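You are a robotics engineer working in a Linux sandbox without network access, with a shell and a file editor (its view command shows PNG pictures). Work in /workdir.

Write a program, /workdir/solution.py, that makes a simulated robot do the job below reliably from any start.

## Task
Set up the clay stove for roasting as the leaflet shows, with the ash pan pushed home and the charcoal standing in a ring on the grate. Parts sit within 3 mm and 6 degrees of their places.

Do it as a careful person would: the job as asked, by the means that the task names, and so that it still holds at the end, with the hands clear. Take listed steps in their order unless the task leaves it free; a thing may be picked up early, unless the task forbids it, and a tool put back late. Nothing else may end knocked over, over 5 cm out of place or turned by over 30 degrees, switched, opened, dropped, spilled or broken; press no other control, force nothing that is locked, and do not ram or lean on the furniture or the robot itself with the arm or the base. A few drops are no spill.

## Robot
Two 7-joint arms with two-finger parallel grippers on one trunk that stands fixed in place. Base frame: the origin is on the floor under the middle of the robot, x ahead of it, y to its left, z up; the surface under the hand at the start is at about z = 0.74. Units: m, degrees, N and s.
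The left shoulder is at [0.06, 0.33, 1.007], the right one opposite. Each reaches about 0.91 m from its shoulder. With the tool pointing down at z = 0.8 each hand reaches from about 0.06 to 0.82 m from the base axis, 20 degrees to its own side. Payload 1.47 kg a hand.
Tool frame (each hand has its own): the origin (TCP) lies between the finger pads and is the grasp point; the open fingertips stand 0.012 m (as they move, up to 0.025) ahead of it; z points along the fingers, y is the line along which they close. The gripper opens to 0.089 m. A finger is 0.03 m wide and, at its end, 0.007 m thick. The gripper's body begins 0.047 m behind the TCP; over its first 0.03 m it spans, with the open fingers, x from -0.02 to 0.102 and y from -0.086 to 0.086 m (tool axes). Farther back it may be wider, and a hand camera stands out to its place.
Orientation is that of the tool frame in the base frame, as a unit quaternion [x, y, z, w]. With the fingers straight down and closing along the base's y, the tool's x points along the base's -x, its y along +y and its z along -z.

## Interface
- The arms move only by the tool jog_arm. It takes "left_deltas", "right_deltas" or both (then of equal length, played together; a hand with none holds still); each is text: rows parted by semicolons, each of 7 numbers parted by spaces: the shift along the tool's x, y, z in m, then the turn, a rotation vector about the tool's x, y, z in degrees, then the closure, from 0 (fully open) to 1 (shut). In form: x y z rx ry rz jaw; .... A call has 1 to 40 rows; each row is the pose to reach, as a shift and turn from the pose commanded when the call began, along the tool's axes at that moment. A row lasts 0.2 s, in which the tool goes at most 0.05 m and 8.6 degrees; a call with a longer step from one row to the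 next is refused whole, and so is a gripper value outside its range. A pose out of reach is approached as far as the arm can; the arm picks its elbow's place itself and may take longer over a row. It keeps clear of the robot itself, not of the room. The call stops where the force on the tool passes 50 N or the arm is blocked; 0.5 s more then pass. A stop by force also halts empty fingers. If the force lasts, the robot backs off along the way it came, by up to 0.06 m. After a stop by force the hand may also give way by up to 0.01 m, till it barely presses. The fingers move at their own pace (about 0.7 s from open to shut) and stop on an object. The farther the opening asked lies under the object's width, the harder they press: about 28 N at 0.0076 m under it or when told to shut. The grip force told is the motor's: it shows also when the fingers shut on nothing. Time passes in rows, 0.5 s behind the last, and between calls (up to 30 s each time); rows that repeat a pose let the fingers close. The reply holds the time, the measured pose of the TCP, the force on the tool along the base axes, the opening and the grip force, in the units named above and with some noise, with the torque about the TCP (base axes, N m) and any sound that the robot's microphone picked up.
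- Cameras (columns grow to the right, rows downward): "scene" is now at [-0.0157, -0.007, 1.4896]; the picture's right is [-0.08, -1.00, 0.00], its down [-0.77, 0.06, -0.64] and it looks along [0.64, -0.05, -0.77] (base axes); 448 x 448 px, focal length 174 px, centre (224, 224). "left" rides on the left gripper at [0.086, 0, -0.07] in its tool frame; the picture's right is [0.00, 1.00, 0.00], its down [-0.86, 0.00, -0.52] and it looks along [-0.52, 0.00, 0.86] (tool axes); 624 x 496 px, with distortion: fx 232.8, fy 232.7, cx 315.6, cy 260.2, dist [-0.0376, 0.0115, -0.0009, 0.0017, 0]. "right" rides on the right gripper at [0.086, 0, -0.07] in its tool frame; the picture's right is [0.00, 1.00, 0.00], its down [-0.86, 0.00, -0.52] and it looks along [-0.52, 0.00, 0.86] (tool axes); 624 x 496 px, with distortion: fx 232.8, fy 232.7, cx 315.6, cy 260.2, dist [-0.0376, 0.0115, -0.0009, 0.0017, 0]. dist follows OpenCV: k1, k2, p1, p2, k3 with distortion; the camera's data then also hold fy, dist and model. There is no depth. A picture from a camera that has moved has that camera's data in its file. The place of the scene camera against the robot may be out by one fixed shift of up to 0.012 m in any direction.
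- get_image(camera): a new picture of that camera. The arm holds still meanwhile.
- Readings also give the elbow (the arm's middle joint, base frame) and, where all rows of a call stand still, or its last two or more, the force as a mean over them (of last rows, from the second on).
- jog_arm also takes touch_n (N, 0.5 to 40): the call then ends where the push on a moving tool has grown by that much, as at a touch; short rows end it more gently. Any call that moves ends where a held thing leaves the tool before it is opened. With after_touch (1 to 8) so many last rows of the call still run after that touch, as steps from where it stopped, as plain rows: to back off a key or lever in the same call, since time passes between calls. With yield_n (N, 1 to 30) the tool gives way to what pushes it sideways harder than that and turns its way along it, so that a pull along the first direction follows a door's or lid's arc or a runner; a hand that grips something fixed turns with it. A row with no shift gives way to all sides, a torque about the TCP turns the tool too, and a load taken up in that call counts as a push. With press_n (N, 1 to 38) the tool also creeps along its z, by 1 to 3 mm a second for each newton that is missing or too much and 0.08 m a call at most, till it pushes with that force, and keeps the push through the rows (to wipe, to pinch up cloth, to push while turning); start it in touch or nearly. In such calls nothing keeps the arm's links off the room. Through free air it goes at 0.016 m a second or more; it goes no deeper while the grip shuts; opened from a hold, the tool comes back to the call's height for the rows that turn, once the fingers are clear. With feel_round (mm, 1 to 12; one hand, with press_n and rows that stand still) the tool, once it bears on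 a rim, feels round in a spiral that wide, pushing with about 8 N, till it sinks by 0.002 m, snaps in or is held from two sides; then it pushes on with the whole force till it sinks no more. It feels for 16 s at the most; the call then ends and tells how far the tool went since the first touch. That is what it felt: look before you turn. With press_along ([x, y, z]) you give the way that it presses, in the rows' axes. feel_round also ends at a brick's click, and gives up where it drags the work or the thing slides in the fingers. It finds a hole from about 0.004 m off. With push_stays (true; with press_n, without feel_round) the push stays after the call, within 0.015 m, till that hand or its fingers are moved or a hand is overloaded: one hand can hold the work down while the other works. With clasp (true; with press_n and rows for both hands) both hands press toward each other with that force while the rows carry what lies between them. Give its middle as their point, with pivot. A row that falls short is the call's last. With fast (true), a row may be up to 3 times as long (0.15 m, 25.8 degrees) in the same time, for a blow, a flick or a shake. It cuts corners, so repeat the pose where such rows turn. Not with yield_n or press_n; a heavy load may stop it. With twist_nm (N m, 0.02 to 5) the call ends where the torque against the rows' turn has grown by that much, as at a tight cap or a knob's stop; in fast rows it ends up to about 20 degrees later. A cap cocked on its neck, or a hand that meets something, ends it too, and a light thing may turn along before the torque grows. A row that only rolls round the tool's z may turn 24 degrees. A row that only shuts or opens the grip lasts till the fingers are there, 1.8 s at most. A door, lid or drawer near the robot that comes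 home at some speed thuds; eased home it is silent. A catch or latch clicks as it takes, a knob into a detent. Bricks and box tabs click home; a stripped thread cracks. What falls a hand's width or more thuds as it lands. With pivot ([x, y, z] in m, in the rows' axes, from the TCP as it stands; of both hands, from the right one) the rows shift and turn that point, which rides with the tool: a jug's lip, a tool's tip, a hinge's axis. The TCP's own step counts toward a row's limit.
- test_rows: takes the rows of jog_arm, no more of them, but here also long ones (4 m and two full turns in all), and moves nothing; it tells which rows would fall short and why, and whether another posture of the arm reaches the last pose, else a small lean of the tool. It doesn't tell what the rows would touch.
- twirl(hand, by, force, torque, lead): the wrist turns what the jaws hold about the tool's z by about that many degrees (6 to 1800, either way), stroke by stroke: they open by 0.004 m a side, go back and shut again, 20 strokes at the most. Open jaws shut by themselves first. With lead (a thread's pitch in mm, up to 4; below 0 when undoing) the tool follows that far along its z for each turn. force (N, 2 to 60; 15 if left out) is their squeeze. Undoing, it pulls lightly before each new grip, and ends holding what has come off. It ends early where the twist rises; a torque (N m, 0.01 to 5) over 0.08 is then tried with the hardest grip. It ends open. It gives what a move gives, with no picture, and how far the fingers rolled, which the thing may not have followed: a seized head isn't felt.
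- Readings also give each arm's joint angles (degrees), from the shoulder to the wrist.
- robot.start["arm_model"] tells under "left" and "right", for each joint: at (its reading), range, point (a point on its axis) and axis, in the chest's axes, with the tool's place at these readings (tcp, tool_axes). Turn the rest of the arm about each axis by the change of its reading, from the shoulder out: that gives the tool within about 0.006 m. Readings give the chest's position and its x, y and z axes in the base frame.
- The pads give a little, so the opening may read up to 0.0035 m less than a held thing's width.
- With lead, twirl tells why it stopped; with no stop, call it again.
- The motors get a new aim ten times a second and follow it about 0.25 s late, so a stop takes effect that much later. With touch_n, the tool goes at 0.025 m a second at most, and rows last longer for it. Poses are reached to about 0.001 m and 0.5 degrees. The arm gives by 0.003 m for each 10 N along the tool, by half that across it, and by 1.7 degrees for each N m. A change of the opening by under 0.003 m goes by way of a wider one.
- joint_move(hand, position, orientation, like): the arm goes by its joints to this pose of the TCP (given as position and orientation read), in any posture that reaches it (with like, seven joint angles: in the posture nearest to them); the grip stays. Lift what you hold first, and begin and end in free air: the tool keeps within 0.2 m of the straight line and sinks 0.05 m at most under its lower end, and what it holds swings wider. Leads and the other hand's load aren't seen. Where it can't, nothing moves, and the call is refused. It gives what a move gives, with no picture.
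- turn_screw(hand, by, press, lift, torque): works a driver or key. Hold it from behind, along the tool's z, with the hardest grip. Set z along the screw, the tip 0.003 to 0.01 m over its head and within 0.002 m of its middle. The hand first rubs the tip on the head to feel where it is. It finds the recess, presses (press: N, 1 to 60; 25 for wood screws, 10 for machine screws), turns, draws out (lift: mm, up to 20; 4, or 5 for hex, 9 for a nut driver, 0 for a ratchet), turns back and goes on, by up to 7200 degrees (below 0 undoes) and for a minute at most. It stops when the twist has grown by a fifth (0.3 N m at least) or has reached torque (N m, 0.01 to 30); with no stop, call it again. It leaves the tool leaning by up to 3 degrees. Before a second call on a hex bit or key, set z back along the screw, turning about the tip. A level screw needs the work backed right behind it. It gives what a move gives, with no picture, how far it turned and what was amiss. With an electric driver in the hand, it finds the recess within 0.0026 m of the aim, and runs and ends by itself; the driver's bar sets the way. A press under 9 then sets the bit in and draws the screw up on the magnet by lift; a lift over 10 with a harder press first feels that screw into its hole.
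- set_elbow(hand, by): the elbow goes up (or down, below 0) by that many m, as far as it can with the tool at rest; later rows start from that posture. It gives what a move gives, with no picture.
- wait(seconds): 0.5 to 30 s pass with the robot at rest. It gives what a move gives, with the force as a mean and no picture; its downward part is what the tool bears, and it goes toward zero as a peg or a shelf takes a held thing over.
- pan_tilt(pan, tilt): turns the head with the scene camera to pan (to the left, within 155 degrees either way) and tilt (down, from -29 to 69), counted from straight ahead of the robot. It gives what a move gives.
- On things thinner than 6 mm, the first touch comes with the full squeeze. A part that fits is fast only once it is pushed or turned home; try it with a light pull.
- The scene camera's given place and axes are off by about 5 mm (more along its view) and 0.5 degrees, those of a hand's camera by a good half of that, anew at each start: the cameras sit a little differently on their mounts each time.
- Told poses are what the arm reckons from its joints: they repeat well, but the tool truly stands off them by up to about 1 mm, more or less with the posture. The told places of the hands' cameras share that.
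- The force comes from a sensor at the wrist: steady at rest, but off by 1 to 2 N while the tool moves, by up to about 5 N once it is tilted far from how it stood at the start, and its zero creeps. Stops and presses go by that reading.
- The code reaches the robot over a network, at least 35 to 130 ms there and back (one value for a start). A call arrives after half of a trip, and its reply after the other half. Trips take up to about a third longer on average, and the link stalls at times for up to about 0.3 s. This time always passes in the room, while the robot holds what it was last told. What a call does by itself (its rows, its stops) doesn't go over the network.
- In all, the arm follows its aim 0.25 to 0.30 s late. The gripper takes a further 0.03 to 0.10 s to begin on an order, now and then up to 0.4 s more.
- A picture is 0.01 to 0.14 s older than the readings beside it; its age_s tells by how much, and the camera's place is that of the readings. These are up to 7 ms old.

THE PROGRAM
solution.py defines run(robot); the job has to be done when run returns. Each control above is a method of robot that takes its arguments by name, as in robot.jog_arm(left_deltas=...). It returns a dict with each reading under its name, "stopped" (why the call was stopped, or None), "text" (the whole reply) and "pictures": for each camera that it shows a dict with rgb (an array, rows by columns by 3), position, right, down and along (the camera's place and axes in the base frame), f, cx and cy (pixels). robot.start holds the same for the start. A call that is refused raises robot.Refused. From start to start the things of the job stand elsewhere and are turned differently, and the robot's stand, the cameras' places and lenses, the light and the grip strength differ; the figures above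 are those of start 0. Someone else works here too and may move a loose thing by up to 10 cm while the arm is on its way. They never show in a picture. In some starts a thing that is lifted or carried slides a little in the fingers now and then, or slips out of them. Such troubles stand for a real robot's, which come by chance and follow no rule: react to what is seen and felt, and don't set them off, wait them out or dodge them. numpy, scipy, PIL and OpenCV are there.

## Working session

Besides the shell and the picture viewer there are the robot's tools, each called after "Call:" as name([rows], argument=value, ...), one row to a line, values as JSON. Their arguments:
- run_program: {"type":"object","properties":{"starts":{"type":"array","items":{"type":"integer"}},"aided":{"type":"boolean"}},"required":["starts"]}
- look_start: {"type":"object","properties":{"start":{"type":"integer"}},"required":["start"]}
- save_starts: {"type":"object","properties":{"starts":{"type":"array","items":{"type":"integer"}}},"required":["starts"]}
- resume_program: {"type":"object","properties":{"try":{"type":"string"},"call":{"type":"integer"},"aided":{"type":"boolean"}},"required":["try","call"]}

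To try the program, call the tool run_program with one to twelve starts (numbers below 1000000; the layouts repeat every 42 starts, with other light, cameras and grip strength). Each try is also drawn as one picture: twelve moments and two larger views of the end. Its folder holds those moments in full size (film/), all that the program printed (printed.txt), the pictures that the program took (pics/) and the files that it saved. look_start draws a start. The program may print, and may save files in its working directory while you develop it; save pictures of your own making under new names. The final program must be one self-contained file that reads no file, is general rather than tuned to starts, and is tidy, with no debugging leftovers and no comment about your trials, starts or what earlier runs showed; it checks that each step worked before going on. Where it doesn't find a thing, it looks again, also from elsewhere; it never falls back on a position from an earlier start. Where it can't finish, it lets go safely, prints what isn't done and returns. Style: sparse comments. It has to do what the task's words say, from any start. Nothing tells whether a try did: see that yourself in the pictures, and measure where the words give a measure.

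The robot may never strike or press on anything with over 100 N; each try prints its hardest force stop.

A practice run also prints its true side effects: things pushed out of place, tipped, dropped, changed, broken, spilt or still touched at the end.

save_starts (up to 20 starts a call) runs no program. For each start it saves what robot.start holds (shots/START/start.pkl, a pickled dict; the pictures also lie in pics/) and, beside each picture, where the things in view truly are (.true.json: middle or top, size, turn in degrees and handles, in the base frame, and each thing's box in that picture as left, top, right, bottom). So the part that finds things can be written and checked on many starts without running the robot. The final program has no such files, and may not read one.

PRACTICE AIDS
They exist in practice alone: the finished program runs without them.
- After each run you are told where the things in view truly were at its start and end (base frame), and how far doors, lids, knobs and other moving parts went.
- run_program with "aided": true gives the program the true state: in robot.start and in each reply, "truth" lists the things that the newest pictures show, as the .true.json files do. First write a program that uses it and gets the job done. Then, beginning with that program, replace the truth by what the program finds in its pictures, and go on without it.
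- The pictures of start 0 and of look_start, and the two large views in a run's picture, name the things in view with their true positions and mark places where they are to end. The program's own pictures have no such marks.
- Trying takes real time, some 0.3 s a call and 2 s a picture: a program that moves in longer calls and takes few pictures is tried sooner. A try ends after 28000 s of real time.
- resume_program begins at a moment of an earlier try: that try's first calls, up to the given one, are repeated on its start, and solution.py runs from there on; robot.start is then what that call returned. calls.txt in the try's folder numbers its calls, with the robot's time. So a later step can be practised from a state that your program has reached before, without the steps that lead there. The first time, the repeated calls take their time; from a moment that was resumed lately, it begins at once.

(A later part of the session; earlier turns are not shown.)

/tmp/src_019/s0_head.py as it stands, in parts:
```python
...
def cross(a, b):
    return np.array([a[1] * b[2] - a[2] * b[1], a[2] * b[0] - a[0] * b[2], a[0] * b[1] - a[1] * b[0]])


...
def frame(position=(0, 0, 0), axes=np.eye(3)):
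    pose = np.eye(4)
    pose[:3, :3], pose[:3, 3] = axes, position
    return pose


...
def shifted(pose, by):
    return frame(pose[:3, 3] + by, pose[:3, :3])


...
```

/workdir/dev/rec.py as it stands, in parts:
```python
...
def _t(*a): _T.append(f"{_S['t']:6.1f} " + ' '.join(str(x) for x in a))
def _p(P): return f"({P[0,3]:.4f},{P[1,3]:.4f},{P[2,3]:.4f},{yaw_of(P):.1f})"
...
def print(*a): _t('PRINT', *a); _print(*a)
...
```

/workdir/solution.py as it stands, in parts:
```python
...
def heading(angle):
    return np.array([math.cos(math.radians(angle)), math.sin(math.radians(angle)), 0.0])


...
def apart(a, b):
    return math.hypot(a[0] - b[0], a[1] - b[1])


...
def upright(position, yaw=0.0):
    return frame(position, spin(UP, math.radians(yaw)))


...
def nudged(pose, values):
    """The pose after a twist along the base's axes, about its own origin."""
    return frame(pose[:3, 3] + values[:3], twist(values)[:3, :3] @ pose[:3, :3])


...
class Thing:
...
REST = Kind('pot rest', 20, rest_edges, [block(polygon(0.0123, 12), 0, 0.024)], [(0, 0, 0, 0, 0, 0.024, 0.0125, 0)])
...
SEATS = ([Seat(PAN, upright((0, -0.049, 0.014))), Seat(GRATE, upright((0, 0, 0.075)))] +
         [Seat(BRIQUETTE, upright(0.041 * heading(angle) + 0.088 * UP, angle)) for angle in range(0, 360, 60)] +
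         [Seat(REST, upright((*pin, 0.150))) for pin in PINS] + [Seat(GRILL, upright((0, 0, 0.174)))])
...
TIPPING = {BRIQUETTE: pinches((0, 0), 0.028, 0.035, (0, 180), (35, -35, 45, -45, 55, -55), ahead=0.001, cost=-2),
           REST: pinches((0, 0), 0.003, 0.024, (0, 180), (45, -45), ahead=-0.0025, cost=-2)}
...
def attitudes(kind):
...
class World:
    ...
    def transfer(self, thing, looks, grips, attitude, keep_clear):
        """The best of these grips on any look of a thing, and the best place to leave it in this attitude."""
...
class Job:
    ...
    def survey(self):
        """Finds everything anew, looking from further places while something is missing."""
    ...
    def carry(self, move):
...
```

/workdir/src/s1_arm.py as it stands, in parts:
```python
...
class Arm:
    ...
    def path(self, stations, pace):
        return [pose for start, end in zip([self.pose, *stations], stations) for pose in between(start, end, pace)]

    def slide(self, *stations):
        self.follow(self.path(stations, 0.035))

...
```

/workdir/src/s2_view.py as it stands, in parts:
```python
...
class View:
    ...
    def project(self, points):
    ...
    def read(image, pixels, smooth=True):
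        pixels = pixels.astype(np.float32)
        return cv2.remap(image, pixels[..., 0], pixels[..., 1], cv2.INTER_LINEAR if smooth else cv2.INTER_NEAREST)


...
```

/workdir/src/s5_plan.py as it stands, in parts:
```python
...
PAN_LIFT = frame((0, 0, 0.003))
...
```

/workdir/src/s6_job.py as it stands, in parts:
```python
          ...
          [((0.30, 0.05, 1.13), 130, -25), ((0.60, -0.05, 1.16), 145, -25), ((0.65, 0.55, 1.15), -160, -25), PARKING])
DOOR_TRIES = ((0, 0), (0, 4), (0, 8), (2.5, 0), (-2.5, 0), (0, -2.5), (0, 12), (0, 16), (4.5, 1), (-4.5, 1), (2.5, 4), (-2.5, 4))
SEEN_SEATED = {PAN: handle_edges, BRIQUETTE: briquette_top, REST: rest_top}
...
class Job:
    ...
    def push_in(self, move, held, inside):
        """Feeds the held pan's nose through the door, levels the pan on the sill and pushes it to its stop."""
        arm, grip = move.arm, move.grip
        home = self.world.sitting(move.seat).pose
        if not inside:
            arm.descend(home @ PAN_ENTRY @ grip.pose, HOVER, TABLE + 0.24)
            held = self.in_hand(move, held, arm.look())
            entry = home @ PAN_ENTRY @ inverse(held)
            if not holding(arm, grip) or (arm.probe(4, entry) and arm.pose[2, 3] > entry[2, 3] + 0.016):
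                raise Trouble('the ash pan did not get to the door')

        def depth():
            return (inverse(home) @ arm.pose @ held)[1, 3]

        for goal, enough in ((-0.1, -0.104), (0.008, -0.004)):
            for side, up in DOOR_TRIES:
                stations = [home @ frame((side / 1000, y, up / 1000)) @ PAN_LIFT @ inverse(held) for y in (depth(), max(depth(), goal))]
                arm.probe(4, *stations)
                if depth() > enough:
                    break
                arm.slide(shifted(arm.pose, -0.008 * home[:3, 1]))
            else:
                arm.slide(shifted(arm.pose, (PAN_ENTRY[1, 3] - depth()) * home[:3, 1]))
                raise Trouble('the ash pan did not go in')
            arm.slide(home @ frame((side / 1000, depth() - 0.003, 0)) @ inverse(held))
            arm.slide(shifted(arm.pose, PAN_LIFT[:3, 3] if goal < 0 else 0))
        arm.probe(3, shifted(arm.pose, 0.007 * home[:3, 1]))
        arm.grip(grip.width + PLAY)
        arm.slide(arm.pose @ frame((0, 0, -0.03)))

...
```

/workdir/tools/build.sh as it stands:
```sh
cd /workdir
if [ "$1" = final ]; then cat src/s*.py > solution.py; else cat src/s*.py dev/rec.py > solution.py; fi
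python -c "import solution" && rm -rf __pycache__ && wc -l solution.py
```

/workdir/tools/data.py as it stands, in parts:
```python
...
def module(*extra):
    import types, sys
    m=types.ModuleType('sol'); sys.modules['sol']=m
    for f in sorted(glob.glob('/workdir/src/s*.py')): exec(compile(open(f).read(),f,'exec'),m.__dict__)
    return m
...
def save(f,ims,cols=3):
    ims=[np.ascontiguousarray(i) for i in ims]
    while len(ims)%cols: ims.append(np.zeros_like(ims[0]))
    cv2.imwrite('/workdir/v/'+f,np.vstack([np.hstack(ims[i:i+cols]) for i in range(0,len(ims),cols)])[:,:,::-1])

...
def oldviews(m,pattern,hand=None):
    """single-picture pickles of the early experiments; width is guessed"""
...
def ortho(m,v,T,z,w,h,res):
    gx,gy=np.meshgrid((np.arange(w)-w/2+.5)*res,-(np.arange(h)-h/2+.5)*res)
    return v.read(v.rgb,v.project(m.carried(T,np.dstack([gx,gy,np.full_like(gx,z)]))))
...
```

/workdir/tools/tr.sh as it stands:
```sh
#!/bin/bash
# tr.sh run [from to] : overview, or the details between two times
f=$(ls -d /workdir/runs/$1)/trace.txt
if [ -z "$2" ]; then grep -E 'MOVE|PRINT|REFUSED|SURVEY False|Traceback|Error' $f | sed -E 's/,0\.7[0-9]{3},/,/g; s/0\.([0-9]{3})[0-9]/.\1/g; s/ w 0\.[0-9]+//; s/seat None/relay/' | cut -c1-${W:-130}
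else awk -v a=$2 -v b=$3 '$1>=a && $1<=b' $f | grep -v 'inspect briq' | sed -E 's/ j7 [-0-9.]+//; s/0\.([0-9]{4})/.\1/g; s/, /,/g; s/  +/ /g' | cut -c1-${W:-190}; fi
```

```bash
cd /workdir && for r in 022_start30 021_start21 021_start23; do echo $r; grep -A22 "push_in" runs/$r/trace.txt | awk '/inspect/{c++} c<3' | cut -c1-130 | head -26; done
```

```text
022_start30
 182.2    view 17 r push_in
 182.2    fit in_hand [0.7, -0.0, -1.7] [0.0, 0.1, -0.0] [0.89, 0.52, 0.54, 0.21, 0.17, 0.25, 0.26]
 185.0    #75 probe r [0.4653, -0.264, 0.7915] w 0.018 F [0.1, 1.0, 1.9] M [0.1, -0.13, 0.02] j7 56.9 
 187.2    #76 probe r [0.4726, -0.2404, 0.7894] w 0.018 F [-0.1, -0.8, -0.9] M [-0.04, 0.02, -0.04] j7 59.6 TOUCH
 188.7    #77 slide r [0.4708, -0.2488, 0.7894] w 0.018 F [0.0, 0.2, -1.2] M [-0.08, 0.04, 0.0] j7 58.9 
 190.3    #78 probe r [0.474, -0.2404, 0.7936] w 0.018 F [-0.2, -0.7, -0.7] M [-0.06, 0.01, -0.05] j7 60.6 TOUCH
 191.1    #79 slide r [0.4708, -0.248, 0.7938] w 0.018 F [-0.2, 0.3, -1.4] M [-0.08, 0.02, -0.01] j7 60.0 
 192.6    #80 probe r [0.4736, -0.2398, 0.7977] w 0.018 F [0.0, -0.4, -1.2] M [-0.07, 0.02, -0.04] j7 61.7 TOUCH
 193.4    #81 slide r [0.4706, -0.2474, 0.7988] w 0.018 F [0.2, 0.0, -1.3] M [-0.04, 0.06, 0.02] j7 61.2 
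 195.0    #82 probe r [0.4755, -0.2413, 0.7893] w 0.018 F [0.0, -0.8, -1.0] M [-0.02, 0.04, -0.01] j7 59.6 TOUCH
 195.8    #83 slide r [0.4725, -0.249, 0.7896] w 0.018 F [0.0, 0.3, -1.2] M [-0.11, 0.04, -0.01] j7 59.0 
 197.3    #84 probe r [0.4704, -0.2395, 0.79] w 0.018 F [-0.2, -0.3, -0.8] M [-0.08, 0.02, -0.04] j7 59.8 TOUCH
 198.1    #85 slide r [0.4682, -0.2468, 0.7901] w 0.018 F [0.2, 0.0, -0.9] M [-0.08, 0.07, 0.01] j7 59.0 
 199.6    #86 probe r [0.4733, -0.2405, 0.7872] w 0.018 F [-0.1, -0.4, -1.3] M [-0.12, 0.04, -0.04] j7 59.3 TOUCH
 200.4    #87 slide r [0.4706, -0.2479, 0.7879] w 0.018 F [-0.1, 0.1, -1.1] M [-0.08, 0.03, -0.01] j7 58.5 
 202.8    #88 probe r [0.4801, -0.2195, 0.8022] w 0.018 F [-0.1, 0.3, -1.1] M [-0.09, 0.01, -0.02] j7 64.9 
 203.5    #89 slide r [0.4795, -0.2226, 0.7884] w 0.018 F [-0.6, 0.0, 1.0] M [0.24, -0.05, 0.09] j7 60.1 
 204.3    #90 slide r [0.4792, -0.2225, 0.7898] w 0.018 F [-0.1, 0.3, -1.4] M [-0.08, 0.01, -0.03] j7 61.5 
 209.5    #91 probe r [0.5103, -0.1276, 0.7898] w 0.018 F [-0.6, -0.9, -1.3] M [-0.07, -0.01, -0.06] j7 72.6 TOUCH
 210.3    #92 slide r [0.5103, -0.1306, 0.7882] w 0.018 F [0.4, 0.4, 0.3] M [-0.01, -0.01, -0.05] j7 71.4 
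 211.1    #93 slide r [0.5102, -0.1306, 0.7881] w 0.018 F [0.8, 0.3, 1.2] M [0.04, -0.02, -0.06] j7 71.3 
 212.2    #94 probe r [0.5111, -0.1278, 0.7881] w 0.018 F [0.1, -0.1, 0.8] M [-0.01, -0.01, -0.03] j7 71.9 TOUCH
 213.2    #95 grip r [0.5109, -0.1277, 0.7869] w 0.0252 F [0.0, 0.2, -0.3] M [0.02, 0.01, 0.0] j7 71.6 
021_start21
 196.6    view 18 l push_in
 196.6    fit in_hand [1.7, -0.1, -1.5] [0.0, 0.0, -0.0] [0.54, 0.56, 0.7, 0.28, 0.2, 0.25, 0.09]
 199.5    #81 probe l [0.4469, 0.2881, 0.7917] w 0.018 F [0.2, -0.3, 1.8] M [-0.48, -0.23, -0.12] j7 54.8 
 201.8    #82 probe l [0.455, 0.2642, 0.7917] w 0.018 F [-0.3, 2.2, -0.5] M [-0.2, -0.08, -0.04] j7 57.9 TOUCH
 202.7    #83 slide l [0.4535, 0.2713, 0.7914] w 0.018 F [0.7, 0.1, 0.6] M [-0.36, -0.21, -0.02] j7 57.1 
 204.3    #84 probe l [0.455, 0.2639, 0.7944] w 0.018 F [0.0, 1.6, -2.3] M [-0.08, 0.02, -0.03] j7 60.0 TOUCH
 205.2    #85 slide l [0.4527, 0.2713, 0.7944] w 0.018 F [0.1, 0.9, -2.1] M [-0.1, 0.0, -0.04] j7 59.1 
 207.2    #86 probe l [0.4633, 0.2429, 0.7984] w 0.018 F [0.1, 0.9, -2.3] M [-0.12, 0.0, -0.03] j7 62.9 
 208.2    #87 slide l [0.4628, 0.2465, 0.789] w 0.018 F [0.4, 0.7, 0.3] M [-0.54, -0.15, -0.02] j7 58.3 
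 209.0    #88 slide l [0.4626, 0.2463, 0.7907] w 0.018 F [0.3, 0.6, -1.9] M [-0.16, -0.01, -0.04] j7 60.2 
 214.3    #89 probe l [0.4983, 0.1533, 0.7899] w 0.018 F [-0.3, 2.0, -1.4] M [-0.23, -0.06, 0.03] j7 71.3 TOUCH
 215.2    #90 slide l [0.4978, 0.1557, 0.7891] w 0.018 F [0.2, -0.1, 0.8] M [-0.36, -0.03, -0.01] j7 69.9 
 216.1    #91 slide l [0.4977, 0.1562, 0.7891] w 0.018 F [0.4, -0.4, 1.4] M [-0.4, -0.04, -0.03] j7 69.9 
 217.1    #92 probe l [0.4972, 0.1561, 0.7889] w 0.018 F [-0.5, 1.4, 1.7] M [-0.36, -0.06, -0.04] j7 70.1 TOUCH
 218.2    #93 grip l [0.4974, 0.1563, 0.7878] w 0.0252 F [0.0, 0.8, -1.3] M [-0.19, -0.05, -0.02] j7 69.8 
 219.1    #94 slide l [0.4911, 0.1691, 0.8134] w 0.0252 F [0.0, 1.0, -1.4] M [-0.22, -0.06, -0.03] j7 74.6 
 221.4    #95 slide l [0.4917, 0.1697, 1.0242] w 0.0252 F [0.2, 0.9, -1.5] M [-0.22, -0.03, -0.03] j7 107.9 
 222.6    #96 grip l [0.492, 0.1699, 1.025] w 0.0886 F [-0.1, 0.9, -1.3] M [-0.19, -0.06, -0.01] j7 107.9 
 224.6    #97 travel l [0.5176, 0.0553, 1.0255] w 0.0886 F [0.6, -0.5, 0.6] M [0.02, 0.07, 0.02] j7 129.1 
 224.6    view 19 l inspect
 224.6    fit see_stove stove (0.5454,0.0285,0.7400,-158.9) 0.98 d [0.9, -0.7, 0.0] 0.1
 224.6    fit inspect ash pan (0.5268,0.0774,0.7540,-158.9) 0.78 d [-0.3, -3.4, 0.0] 0.0
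 224.6 MOVE ash pan  left (0.5268,0.0774,0.7540,-158.9) -> (0.5277,0.0742,0.7540,-158.9) seat 0 pitch 28 w 0.018 cost 0.1 0.1s
021_start23
 217.7    view 24 r push_in
 217.7    fit in_hand [0.1, 0.0, -0.1] [-0.0, 0.0, -0.0] [0.82, 0.77, 0.19, 0.23, 0.22, 0.3, 0.15]
 220.5    #87 probe r [0.3376, 0.1154, 0.7912] w 0.018 F [-0.3, 0.2, -1.1] M [-0.03, 0.05, -0.02] j7 -71.6 
 223.3    #88 probe r [0.3861, 0.1124, 0.7909] w 0.018 F [-0.3, 0.7, -0.9] M [-0.08, 0.08, -0.05] j7 -77.1 
 224.2    #89 slide r [0.3824, 0.1129, 0.7886] w 0.018 F [-0.3, 0.1, -0.9] M [0.0, 0.08, -0.01] j7 -76.2 
 225.1    #90 slide r [0.3826, 0.1127, 0.7914] w 0.018 F [-0.1, 0.2, -1.1] M [-0.02, 0.08, -0.03] j7 -76.8 
 230.5    #91 probe r [0.485, 0.1077, 0.7908] w 0.018 F [-1.0, 0.1, -1.1] M [-0.03, 0.07, -0.02] j7 -90.0 TOUCH
 231.4    #92 slide r [0.4819, 0.1067, 0.7883] w 0.018 F [-0.2, 0.3, -1.2] M [-0.05, 0.07, -0.03] j7 -89.1 
 232.3    #93 slide r [0.482, 0.1071, 0.7885] w 0.018 F [-0.4, 0.0, -1.2] M [-0.01, 0.03, -0.01] j7 -89.2 
 233.5    #94 probe r [0.4851, 0.1079, 0.7882] w 0.018 F [-0.3, 0.4, -0.7] M [-0.05, 0.15, -0.02] j7 -89.5 TOUCH
 234.6    #95 grip r [0.4855, 0.107, 0.7885] w 0.0252 F [0.2, 0.5, 0.0] M [-0.06, 0.02, -0.04] j7 -89.5 
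 235.7    #96 slide r [0.471, 0.1075, 0.8149] w 0.0252 F [-0.2, 0.3, -0.1] M [-0.02, -0.04, -0.03] j7 -90.2 
 237.9    #97 slide r [0.4708, 0.1075, 1.0246] w 0.0252 F [-0.3, 0.3, -0.5] M [-0.04, -0.08, -0.02] j7 -108.9 
 239.2    #98 grip r [0.4708, 0.1076, 1.0247] w 0.0887 F [-0.4, 0.5, -0.4] M [-0.07, -0.08, -0.04] j7 -108.9 
 241.0    #99 travel r [0.5502, 0.0579, 1.0249] w 0.0887 F [0.0, -0.1, -0.1] M [0.02, 0.01, -0.01] j7 -78.2 
 241.0    view 25 r inspect
 241.0    fit see_stove stove (0.6195,0.0993,0.7400,-93.3) 0.98 d [0.4, 1.3, 0.0] -0.1
 241.0    fit inspect ash pan (0.5681,0.1010,0.7540,-93.3) 0.54 d [1.2, -2.4, 0.0] 0.0
 241.0 MOVE ash pan  right (0.5681,0.1010,0.7540,-93.3) -> (0.5706,0.1021,0.7540,-93.3) seat 0 pitch 28 w 0.018 cost 2.9 0.1s
 243.0    #101 grip r [0.5513, 0.0572, 1.0249] w 0.0337 F [-0.5, 0.3, 0.0] M [-0.04, -0.06, -0.03] j7 -78.4 
 245.0    #102 travel r [0.4843, 0.1055, 1.0251] w 0.0337 F [-0.2, 0.7, 0.0] M [-0.08, -0.02, -0.06] j7 -114.3 
 246.0    #103 slide r [0.4844, 0.1058, 0.9785] w 0.0337 F [-0.4, 0.1, 0.1] M [0.0, -0.04, 0.0] j7 -111.2 
 252.3    #104 probe r [0.4847, 0.106, 0.8376] w 0.0337 F [-0.2, 0.2, 0.1] M [-0.03, -0.01, -0.01] j7 -102.6 
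```

```bash
cd /workdir && python - <<'E'
p='src/s6_job.py'; s=open(p).read()
a=s.index("DOOR_TRIES = "); b=s.index("\n",a)
s=s[:a]+"DOOR_TRIES = [(0, up) for up in (0, 4, 8, 12, 16, -2.5)] + [(way * side, up) for side, up in ((2.5, 0), (2.5, 6), (4.5, 1)) for way in (1, -1)]"+s[b:]
s=s.replace("""            arm.slide(shifted(arm.pose, PAN_LIFT[:3, 3] if goal < 0 else 0))
""","""            lag = (arm.pose - arm.measured)[:3, 3] @ home[:3, 0]
            arm.slide(shifted(arm.pose, PAN_LIFT[:3, 3] if goal < 0 else lag * home[:3, 0]))
""")
open(p,'w').write(s)
E
bash tools/build.sh; ls start0/pics; ls dev v | head -60
```

```text
1853 solution.py
000_left.json
000_left.png
000_right.json
000_right.png
000_scene.json
000_scene.png
dev:
base.py
base2.py
base3.py
e1.py
e2.py
e3.py
e4.py
e5.py
e6.py
e7.py
exp_head.py
exp_wedge.py
exp_wedge2.py
kin.py
layouts.pkl
mounts.pkl
rec.py
resume.py

v:
a.png
b.png
c.png
d17.png
inv.png
or.png
rs.png
```

View /workdir/start0/pics/000_right.png

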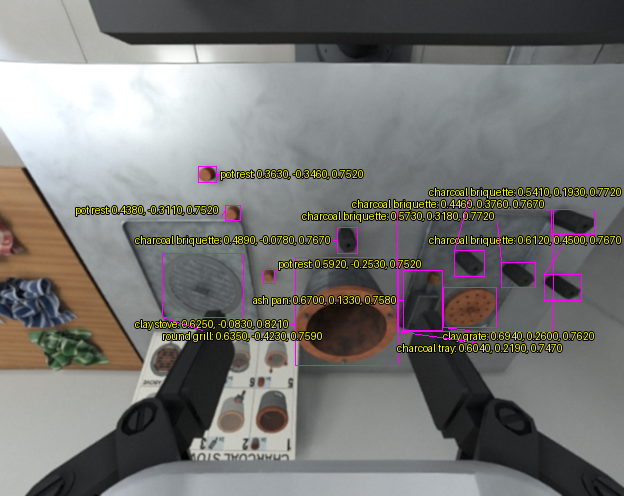

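```bash
cd /workdir && ls runs | head -30; for r in runs/00[1-9]*; do echo $r $(ls $r | tr '\n' ' ' | cut -c1-250); done
```

```text
002_start1
005_start0
006_start0
007_start0
008_start1
008_start10
008_start11
008_start12
008_start13
008_start14
008_start2
008_start3
008_start6
008_start7
008_start8
008_start9
009_start0
010_start44
010_start46
010_start47
010_start50
010_start55
010_start57
010_start60
010_start66
010_start68
010_start75
010_start80
010_start83
011_start0
runs/002_start1 pics
runs/005_start0 calls.txt film film.png pics printed.txt shot_001_leaf1.pkl shot_002_leaf2.pkl shot_003_leaf3.pkl shot_004_leaf4.pkl shot_005_grill.pkl shot_006_grill2.pkl shot_007_rests.pkl shot_008_door.pkl shot_009_top.pkl shot_010_grate.pkl shot_011_pan.pkl solu
runs/006_start0 calls.txt film film.png pics printed.txt shot_001_leafall.pkl shot_002_leafA.pkl shot_003_leafB.pkl shot_004_leafC.pkl shot_005_leafD.pkl shot_006_leafE.pkl shot_007_leafF.pkl shot_008_leafG.pkl shot_009_leafH.pkl shot_010_stove0.pkl shot_011_stove-6
runs/007_start0 calls.txt film film.png pics printed.txt shot_001_panbefore.pkl shot_002_panheld.pkl shot_003_pandoor.pkl shot_004_panhalf.pkl shot_005_pantilt.pkl shot_006_panhome.pkl shot_007_panhome2.pkl shot_008_grateheld.pkl shot_009_grateabove.pkl shot_010_gra
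runs/008_start1 calls.txt film film.png pics printed.txt solution.py
runs/008_start10 calls.txt film film.png pics printed.txt solution.py
runs/008_start11 calls.txt film film.png pics printed.txt solution.py
runs/008_start12 calls.txt film film.png pics printed.txt solution.py
runs/008_start13 calls.txt film film.png pics printed.txt solution.py
runs/008_start14 calls.txt film film.png pics printed.txt solution.py
runs/008_start2 calls.txt film film.png pics printed.txt solution.py
runs/008_start3 calls.txt film film.png pics printed.txt solution.py
runs/008_start6 calls.txt film film.png pics printed.txt solution.py
runs/008_start7 calls.txt film film.png pics printed.txt solution.py
runs/008_start8 calls.txt film film.png pics printed.txt solution.py
runs/008_start9 calls.txt film film.png pics printed.txt solution.py
runs/009_start0 calls.txt film film.png pics printed.txt shot_001_panheld.pkl shot_002_pandoor.pkl shot_003_pandoor2.pkl shot_004_panhalf.pkl shot_005_panfree.pkl shot_006_pantilt.pkl shot_007_panhome.pkl shot_008_panhome2.pkl shot_009_panhome3.pkl shot_010_gratesea
```

```bash
cd /workdir && python - <<'E'
import sys; sys.path.insert(0,'/workdir/tools')
from data import *
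m=module(); V=oldviews(m,'/workdir/runs/006_start0/shot_00[1-9]_leaf*.pkl')
save('a.png',[v.rgb[::-1,::-1] for v in V],3); print([v.tag for v in V])
E
```

```text
['001_leafall', '002_leafA', '003_leafB', '004_leafC', '005_leafD', '006_leafE', '007_leafF', '008_leafG', '009_leafH']
```

View /workdir/v/a.png

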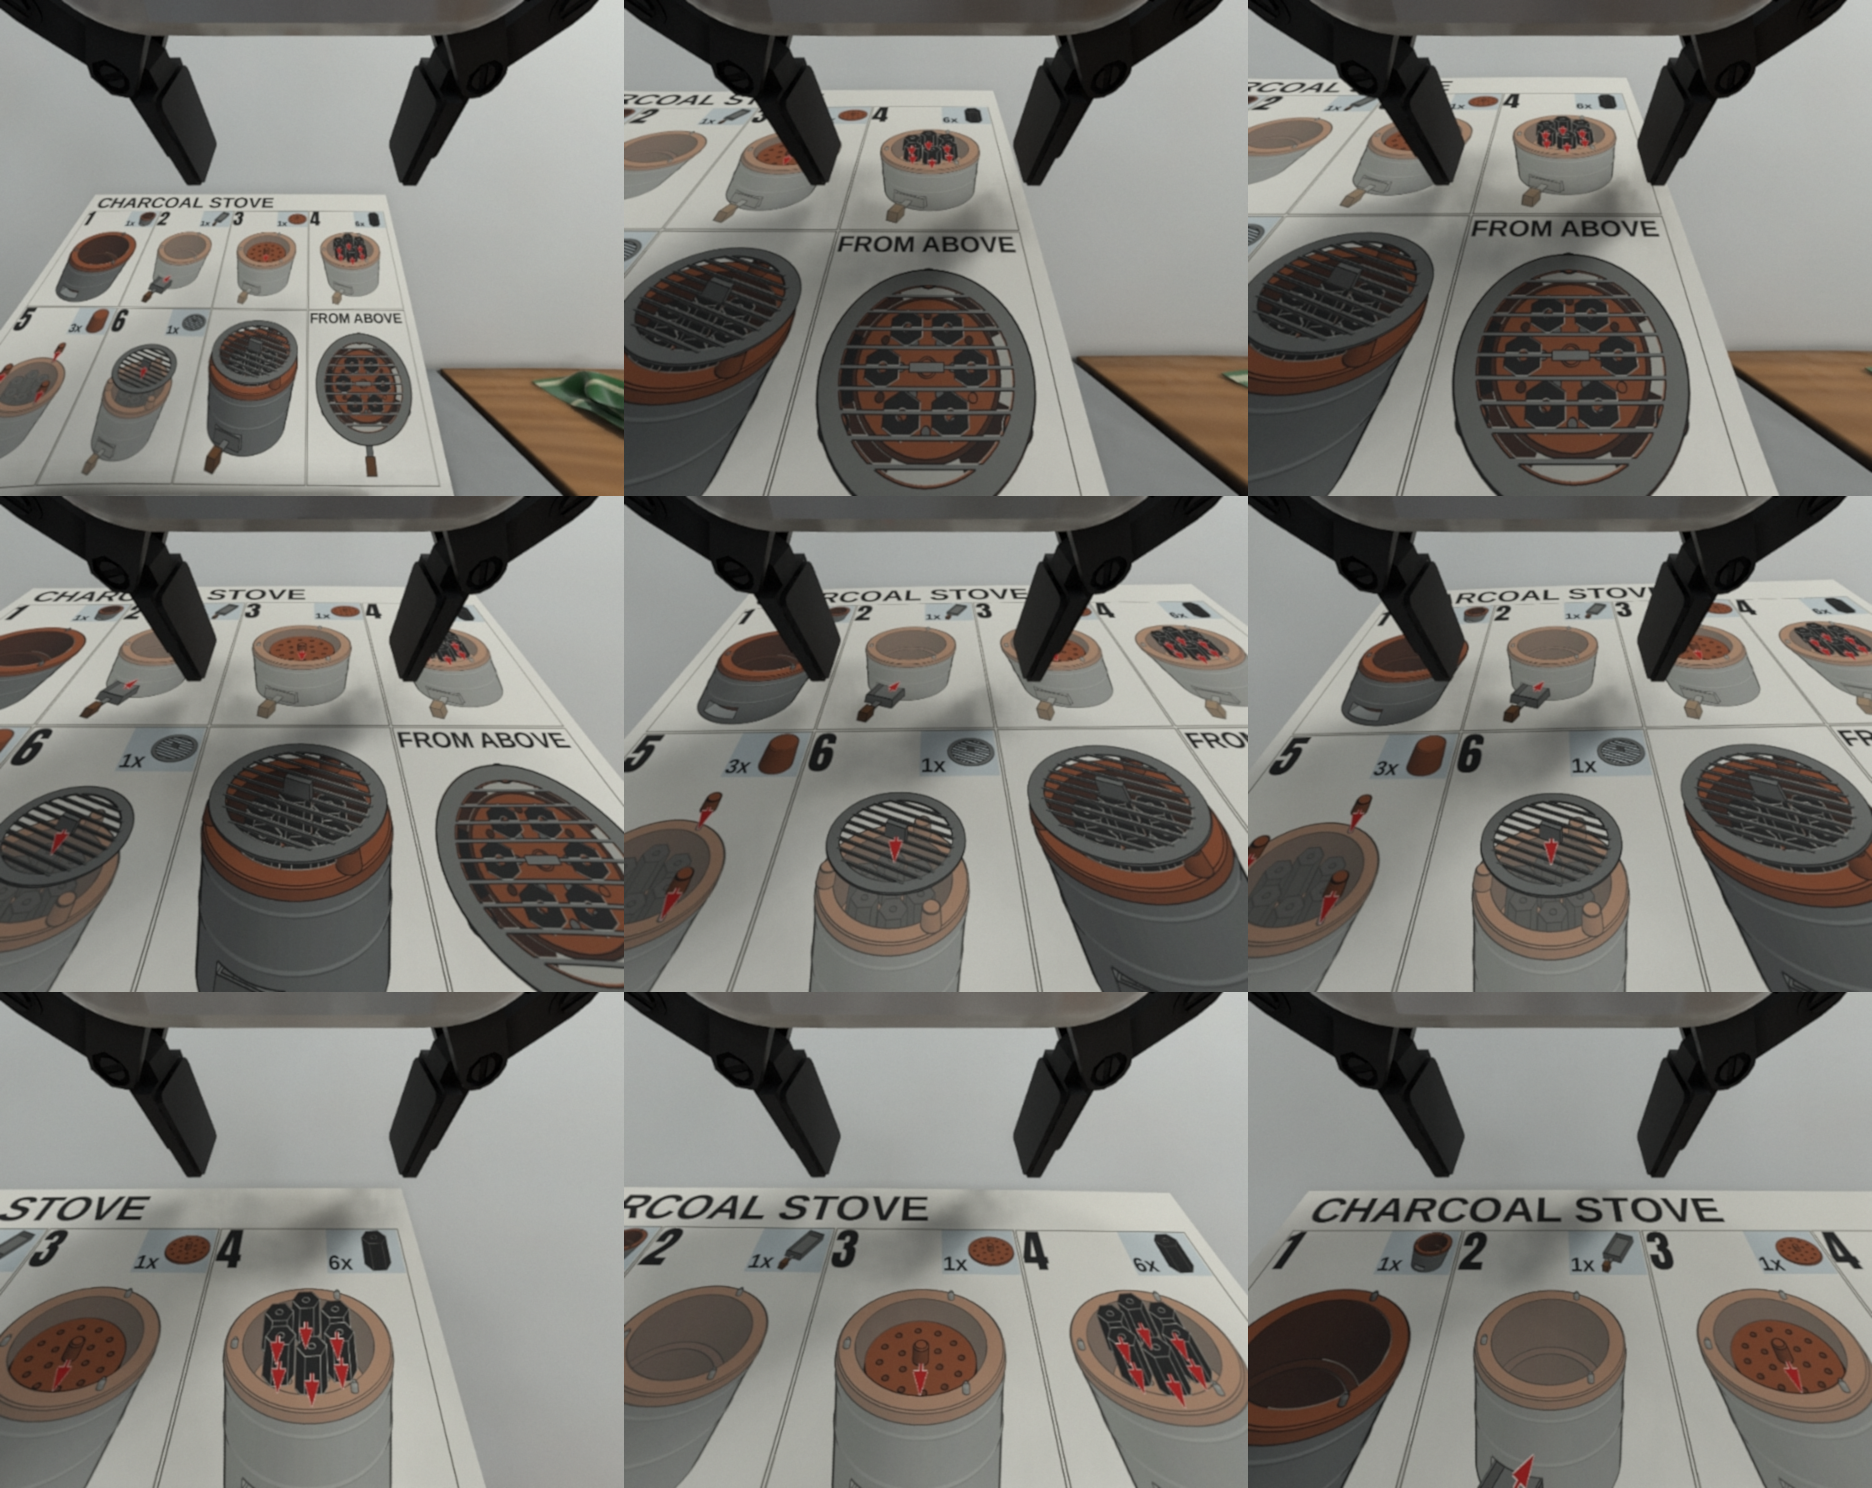

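```bash
cd /workdir && cat > /tmp/leaf.py <<'E'
import sys; sys.path.insert(0,'/workdir/tools')
from data import *
from scipy.optimize import least_squares
m=module(); V=oldviews(m,'/workdir/runs/006_start0/shot_00[1-9]_leaf*.pkl')
ims=[]
for v in V[1:3]:
    # plane through the board
    a=np.arctan2(.263,.15); up=np.array([np.cos(a),0,np.sin(a)]); right=np.array([0,-1.,0])
    o=np.array([.80,-.4,.742]); 
    # ray through the panel middle
    px=np.array([623-303,495-368.]) if v is V[1] else np.array([623-323,495-355.])
    gx,gy=np.meshgrid(np.arange(-.4,.4,.002),np.arange(0,.3,.002)); P=o+gx[...,None]*right+gy[...,None]*up
    d=np.linalg.norm(v.project(P)-px,axis=-1); i=np.unravel_index(d.argmin(),d.shape); c=P[i]
    T=m.frame(c,np.c_[right,up,np.cross(right,up)])
    im=ortho(m,v,T,0,900,900,.00012); ims.append((255*(im/255.)**.6).astype(np.uint8))
np.save('/tmp/leaf.npy',np.array(ims)); save('a.png',ims,2)
E
python /tmp/leaf.py
```

```text
(no output)
```

View /workdir/v/a.png

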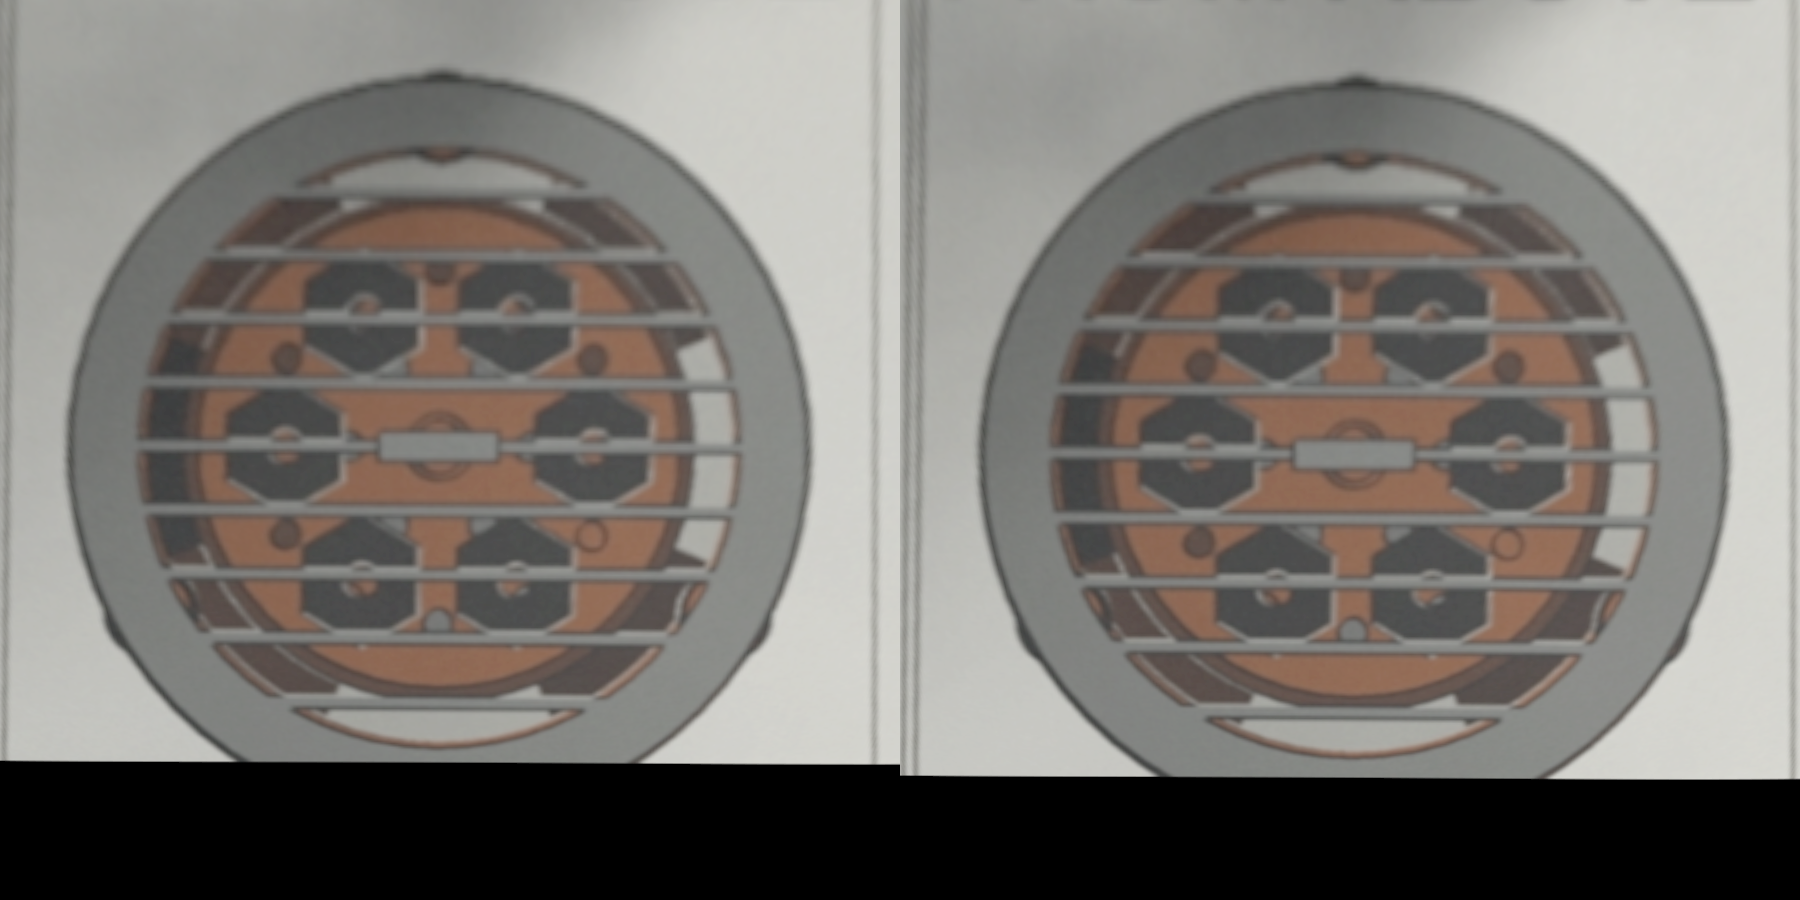

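```bash
cd /workdir && cat tools/slips.py; python tools/slips.py 019 02 | cut -c1-260
```

```text
import sys,glob,re,pickle
for r in sorted(glob.glob('/workdir/runs/01[2-9]*_start*'))+sorted(glob.glob('/workdir/runs/0[2-9]*_start*')):
    if len(sys.argv)>1 and not any(a in r for a in sys.argv[1:]): continue
    if '015_start37' in r: continue
    try: lines=open(r+'/trace.txt').read().split('\n')
    except: continue
    ev=[]
    for i,l in enumerate(lines):
        if ' MOVE' in l: mv=l
        if 'PRINT' in l and ('slipped' in l or 'left the tool' in l):
            vs=[int(re.search(r'view (\d+)',x).group(1)) for x in lines[i:i+40] if ' view ' in x][:8]
            ev.append((l.split()[0],mv,vs))
    if not ev: continue
    L=pickle.load(open(r+'/log.pkl','rb'))
    for t,mv,vs in ev:
        kind=re.search(r'MOVE (\w+ ?\w*?) +(LYING)? ?(left|right) \(([-\d.]+),([-\d.]+)',mv); name=kind.group(1).split()[-1]; x,y=float(kind.group(4)),float(kind.group(5))
        c=[tt for v in vs for tt in L['views'][v]['truth'] or [] if name in tt['name'] and 'tray' not in tt['name']]
        c=sorted(c,key=lambda tt:(tt['centre'][0]-x)**2+(tt['centre'][1]-y)**2)
        odd=[tt for tt in c if tt['tilt']>3]
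        print(r[14:],t,name,(x,y),'->',[(tt['centre'],tt['tilt']) for tt in (odd or c)[:1]])
019_start10 150.6 pan (0.705, 0.1033) -> [([0.618, -0.098, 0.756], 178)]
019_start14 616.2 briquette (0.6077, 0.4645) -> [([0.608, 0.463, 0.767], 0)]
019_start6 481.8 briquette (0.3301, 0.3403) -> [([0.38, 0.325, 0.767], 0)]
019_start7 511.7 briquette (0.3594, 0.1639) -> [([0.425, 0.106, 0.756], 90)]
020_start10 569.8 briquette (0.5089, 0.3592) -> [([0.561, 0.382, 0.761], 90)]
021_start20 515.5 briquette (0.626, 0.5399) -> [([0.671, 0.601, 0.756], 90)]
021_start60 369.6 briquette (0.3607, 0.1357) -> [([0.337, 0.106, 0.756], 90)]
021_start60 748.5 grill (0.6196, -0.389) -> [([0.623, -0.39, 0.759], 0)]
021_start7 240.8 briquette (0.3975, 0.0883) -> [([0.408, 0.154, 0.756], 90)]
021_start7 511.8 briquette (0.38, 0.1274) -> [([0.382, 0.077, 0.756], 90)]
021_start7 569.6 LYING (0.3811, 0.0506) -> []
022_start24 760.2 grate (0.7646, 0.2548) -> [([0.764, 0.256, 0.762], 0)]
022_start24 1157.5 grill (0.6909, -0.3895) -> [([0.696, -0.389, 0.759], 0)]
022_start24 1211.5 grill (0.6966, -0.3893) -> [([0.697, -0.388, 0.759], 0)]
022_start30 246.8 grate (0.6942, 0.3721) -> [([0.695, 0.373, 0.762], 0)]
022_start35 256.9 grate (0.7182, 0.4043) -> [([0.72, 0.405, 0.762], 0)]
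022_start36 260.9 briquette (0.5785, 0.2309) -> [([0.565, 0.22, 0.772], 0)]
022_start36 421.2 briquette (0.38, 0.2056) -> [([0.4, 0.241, 0.756], 90)]
```

```bash
cd /workdir && W=200 bash tools/tr.sh 022_start24 1139 1160 | cut -c1-260; W=200 bash tools/tr.sh 022_start24 1195 1213| cut -c1-260;  W=200 bash tools/tr.sh 022_start24 1275 1310| cut -c1-200; W=200 bash tools/tr.sh 022_start30 236 248| cut -c1-260
```

```text
1139.3 #557 travel r [.3942,-.0824,1.0247] w .0889 F [-0.5,-0.3,-0.5] M [0.07,-0.05,-0.02] 
1139.3 view 152 r inspect
1139.3 fit see_stove stove (.4072,-.0362,.7400,-3.8) 1.00 d [0.0,-0.3,0.0] -0.0
1139.3 fit inspect pot rest (.4133,.0510,.8900,-3.8) 1.00 d [0.3,-0.0,0.0] -0.0
1139.3 fit inspect pot rest (.3275,-.0751,.8900,-3.8) 1.00 d [-1.1,-0.3,0.0] -0.0
1139.3 fit inspect pot rest (.4803,-.0847,.8900,-3.8) 1.00 d [0.4,0.2,0.0] -0.0
1139.3 MOVE grill right (.6909,-.3895,.7450,87.1) -> (.4072,-.0362,.9140,176.2) seat 11 pitch 0 w 0.008 cost 0.0 0.0s
1140.7 #559 grip r [.3947,-.0822,1.0247] w .0238 F [-0.6,-0.2,-0.5] M [0.06,-0.06,-0.03] 
1144.2 #560 travel r [.6909,-.3904,1.0246] w .0238 F [-0.3,-0.2,-0.1] M [0.02,-0.03,0.01] 
1145.2 #561 slide r [.6912,-.3896,.9758] w .0238 F [-0.6,-0.5,-0.2] M [0.07,-0.07,0.0] 
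1151.7 #562 probe r [.6907,-.3896,.8273] w .0238 F [-0.3,-0.5,-0.2] M [0.06,-0.03,0.02] 
1151.7 view 153 r take
1151.7 fit take grill (.6911,-.3885,.7450,87.2) 0.82 d [1.0,-0.1,0.0] 0.1
1154.4 #564 probe r [.6911,-.3884,.7774] w .0238 F [-0.5,-0.4,-0.3] M [0.06,-0.06,0.0] 
1155.3 #565 grip r [.6908,-.3884,.7775] w .0082 F [-1.6,-0.3,0.0] M [0.04,0.0,0.0] 
1157.5 #566 slide r [.6917,-.3884,.9489] w 0.0 F [-0.6,-0.2,1.4] M [0.04,-0.08,0.0] stopped in row 9 (right hand): the held thing left the tool; the commanded pose is now the measured one
1157.5 PRINT Looking again,as a thing slipped out of the right hand.
1158.5 #567 grip r [.6909,-.3885,.9446] w 0.016 F [-0.6,-0.3,-0.3] M [0.05,-0.07,0.0] 
1159.8 #568 slide r [.6908,-.3884,1.0206] w 0.016 F [-0.8,-0.2,0.0] M [0.04,-0.09,0.0] 
1197.3 #590 travel r [.6964,-.3892,1.0249] w .0238 F [-0.5,-0.4,-0.4] M [0.06,-0.04,0.0] 
1199.1 #591 slide r [.6969,-.3893,.9761] w .0238 F [-0.8,-0.6,-0.1] M [0.09,-0.09,0.0] 
1205.6 #592 probe r [.6965,-.3892,0.828] w .0238 F [-0.6,-0.4,0.1] M [0.07,-0.05,-0.01] 
1205.6 view 163 r take
1205.6 fit take grill (.6962,-.3904,.7450,87.7) 0.90 d [-1.1,0.3,0.0] -0.0
1208.3 #594 probe r [.6965,-.3905,.7774] w .0238 F [-0.5,-0.3,-0.2] M [0.04,-0.04,0.0] 
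1209.4 #595 grip r [.6964,-.3906,.7785] w .0082 F [-0.5,-0.5,-0.2] M [0.11,-0.01,0.0] 
1211.5 #596 slide r [.6971,-0.391,.9319] w 0.0 F [-0.5,-0.9,-1.0] M [0.11,-0.06,0.01] stopped in row 8 (right hand): the held thing left the tool; the commanded pose is now the measured one
1211.5 PRINT Looking again,as a thing slipped out of the right hand.
1212.9 #597 grip r [.6966,-.3907,.9326] w 0.016 F [-0.5,-0.6,-0.4] M [0.09,-0.05,0.0] 
1278.5 #636 travel r [.6989,-.3843,1.0248] w .0238 F [-0.3,-0.3,0.3] M [0.06,-0.02,0.01] 
1279.6 #637 slide r [.6986,-.3845,.9768] w .0238 F [-0.6,-0.5,-0.4] M [0.05,-0.05,0.02] 
1286.0 #638 probe r [.6984,-.3845,.8304] w .0238 F [-0.7,0.1,0.1] M [0.0,-0.07,0.03] 
1286.0 view 181 r take
1286.0 fit take grill (.6973,-.3895,.7450,86.8) 0.89 d [-1.1,0.4,0.0] -0.3
1288.8 #640 probe r [.6983,-.3854,.7813] w .0238 F [-0.4,-0.4,-0.1] M [0.05,-0.02,0.01] 
1289.7 #641 grip r [0.698,-.3854,.7813] w .0082 F [-1.4,-0.6,0.3] M [0.33,-0.02,0.07] 
1292.4 #642 slide r [.6978,-.3849,1.0245] w .0082 F [-0.6,-0.4,-3.7] M [0.07,-0.06,0.02] 
1295.6 #643 travel r [.4125,-.0347,1.0255] w .0082 F [-0.6,-0.5,-4.1] M [0.07,-0.05,-0.02] 
1296.6 #644 slide r [.4124,-0.035,.9907] w .0082 F [-0.5,-0.2,-4.0] M [0.03,-0.04,0.0] 
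1296.6 view 182 r set_down
1296.6 fit in_hand [-0.3,-0.1,-0.0] [-0.1,0.1,-0.2] [0.62,0.63,0.61,0.32,0.37,0.24,0.27]
1296.6 fit see_stove stove (.4074,-.0356,.7400,-4.6) 0.85 d [-0.2,-0.8,0.0] 0.0
1299.4 #646 probe r [.4122,-.0364,.9505] w .0082 F [-0.4,-0.7,-2.8] M [0.09,-0.02,0.0] TOUCH
1300.4 #647 grip r [.4125,-.0359,.9503] w .0148 F [-0.6,-0.6,-0.3] M [0.1,-0.04,-0.03] 
1302.4 #648 slide r [.4121,-.0356,1.0241] w .0148 F [-0.7,-0.6,-0.3] M [0.09,-0.05,-0.02] 
1303.7 #649 grip r [.4121,-.0357,1.0241] w .0889 F [-0.9,-0.4,-0.2] M [0.05,-0.1,-0.01] 
1305.4 #650 travel r [.3726,-.0698,1.0251] w .0889 F [-0.5,0.1,0.0] M [0.0,-0.03,-0.02] 
1305.4 view 183 r inspect
1305.4 fit see_stove stove (.4068,-.0354,.7400,-4.6) 1.00 d [-0.7,0.1,0.0] 0.0
1305.4 fit inspect grill (.4080,-.0362,.9140,-4.7) 0.87 d [1.3,-0.7,0.0] -0.1
1307.8 #652 travel r [.2797,-.4939,1.0797] w .0889 F [-0.7,0.3,-0.1] M [-0.03,-0.05,0.0] 
1307.8 PRINT The stove is set up.
 240.6 #108 probe l [.6942,.3726,.8365] w .0336 F [-0.3,-0.4,0.0] M [0.07,-0.05,0.0] 
 240.6 view 20 l take
 240.6 fit take grate (.6950,.3732,.7450,60.0) 1.00 d [1.4,-0.1,0.0] 0.2
 243.3 #110 probe l [.6953,.3729,.7869] w .0336 F [0.0,0.0,0.1] M [0.0,0.0,0.0] 
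 244.5 #111 grip l [.6953,.3729,0.787] w .0177 F [-0.1,-0.1,0.2] M [0.01,-0.05,0.0] 
 246.8 #112 slide l [.6951,.3727,.9639] w 0.0 F [-1.0,0.1,-0.1] M [-0.01,-0.15,0.0] stopped in row 9 (left hand): the held thing left the tool; the commanded pose is now the measured one
 246.8 PRINT Looking again,as a thing slipped out of the left hand.
 247.8 #113 grip l [.6949,.3725,.9642] w .0159 F [-0.1,-0.2,-0.1] M [0.02,-0.02,0.0] 
```

```bash
cd /workdir && cat > dev/inject.py <<'E'


# ---- fault injection
_rng = np.random.default_rng(int(time.time()) % 1000)
def _err(size, turn):
    return np.r_[size * heading(_rng.uniform(0, 360)), 0, 0, math.radians(turn) * _rng.choice([-1, 1])]
_ERR = {1: _err(0, 7), 2: _err(0.0035, 0), 4: _err(0, 7), 6: _err(0.003, 2), 7: _err(0.003, 0), 11: _err(*[(0.004, 0), (0, 7)][_rng.integers(2)])}
_lower = Job.lower
def _lower2(self, move, target):
    i = SEATS.index(move.seat) if move.seat else None
    if i in _ERR:
        e = _ERR.pop(i); _t('INJECT', i, np.round(e, 4)); target = nudged(target, e)
    _lower(self, move, target)
Job.lower = _lower2
_work = Job.work
def _work2(self):
    try:
        self.survey(); W = self.world
        standing, lying, inverted = attitudes(REST)
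        rests = sorted((t for t in W.loose if t.kind is REST), key=lambda t: apart(t.place, (0.5, -0.3)))
        for rest, steps in zip(rests, (2, 1)):
            for step in range(steps):
                if step == 0:
                    mv = W.transfer(rest, [Thing(REST, rest.pose @ upright((0, 0, 0), a)) for a in range(0, 360, 30)], TIPPING[REST], lying, [])
                else:
                    mv = W.transfer(rest, [rest], inverted.tipping, inverted, [])
                _t('INJECT tip', mv and _p(mv.goal))
                if mv:
                    self.carry(mv); rest = W.loose[-1]
    except Trouble as e:
        _t('INJECT trouble', e)
    _work(self)
Job.work = _work2
E
cat src/s*.py dev/rec.py dev/inject.py > solution.py
```

```text
(no output)
```

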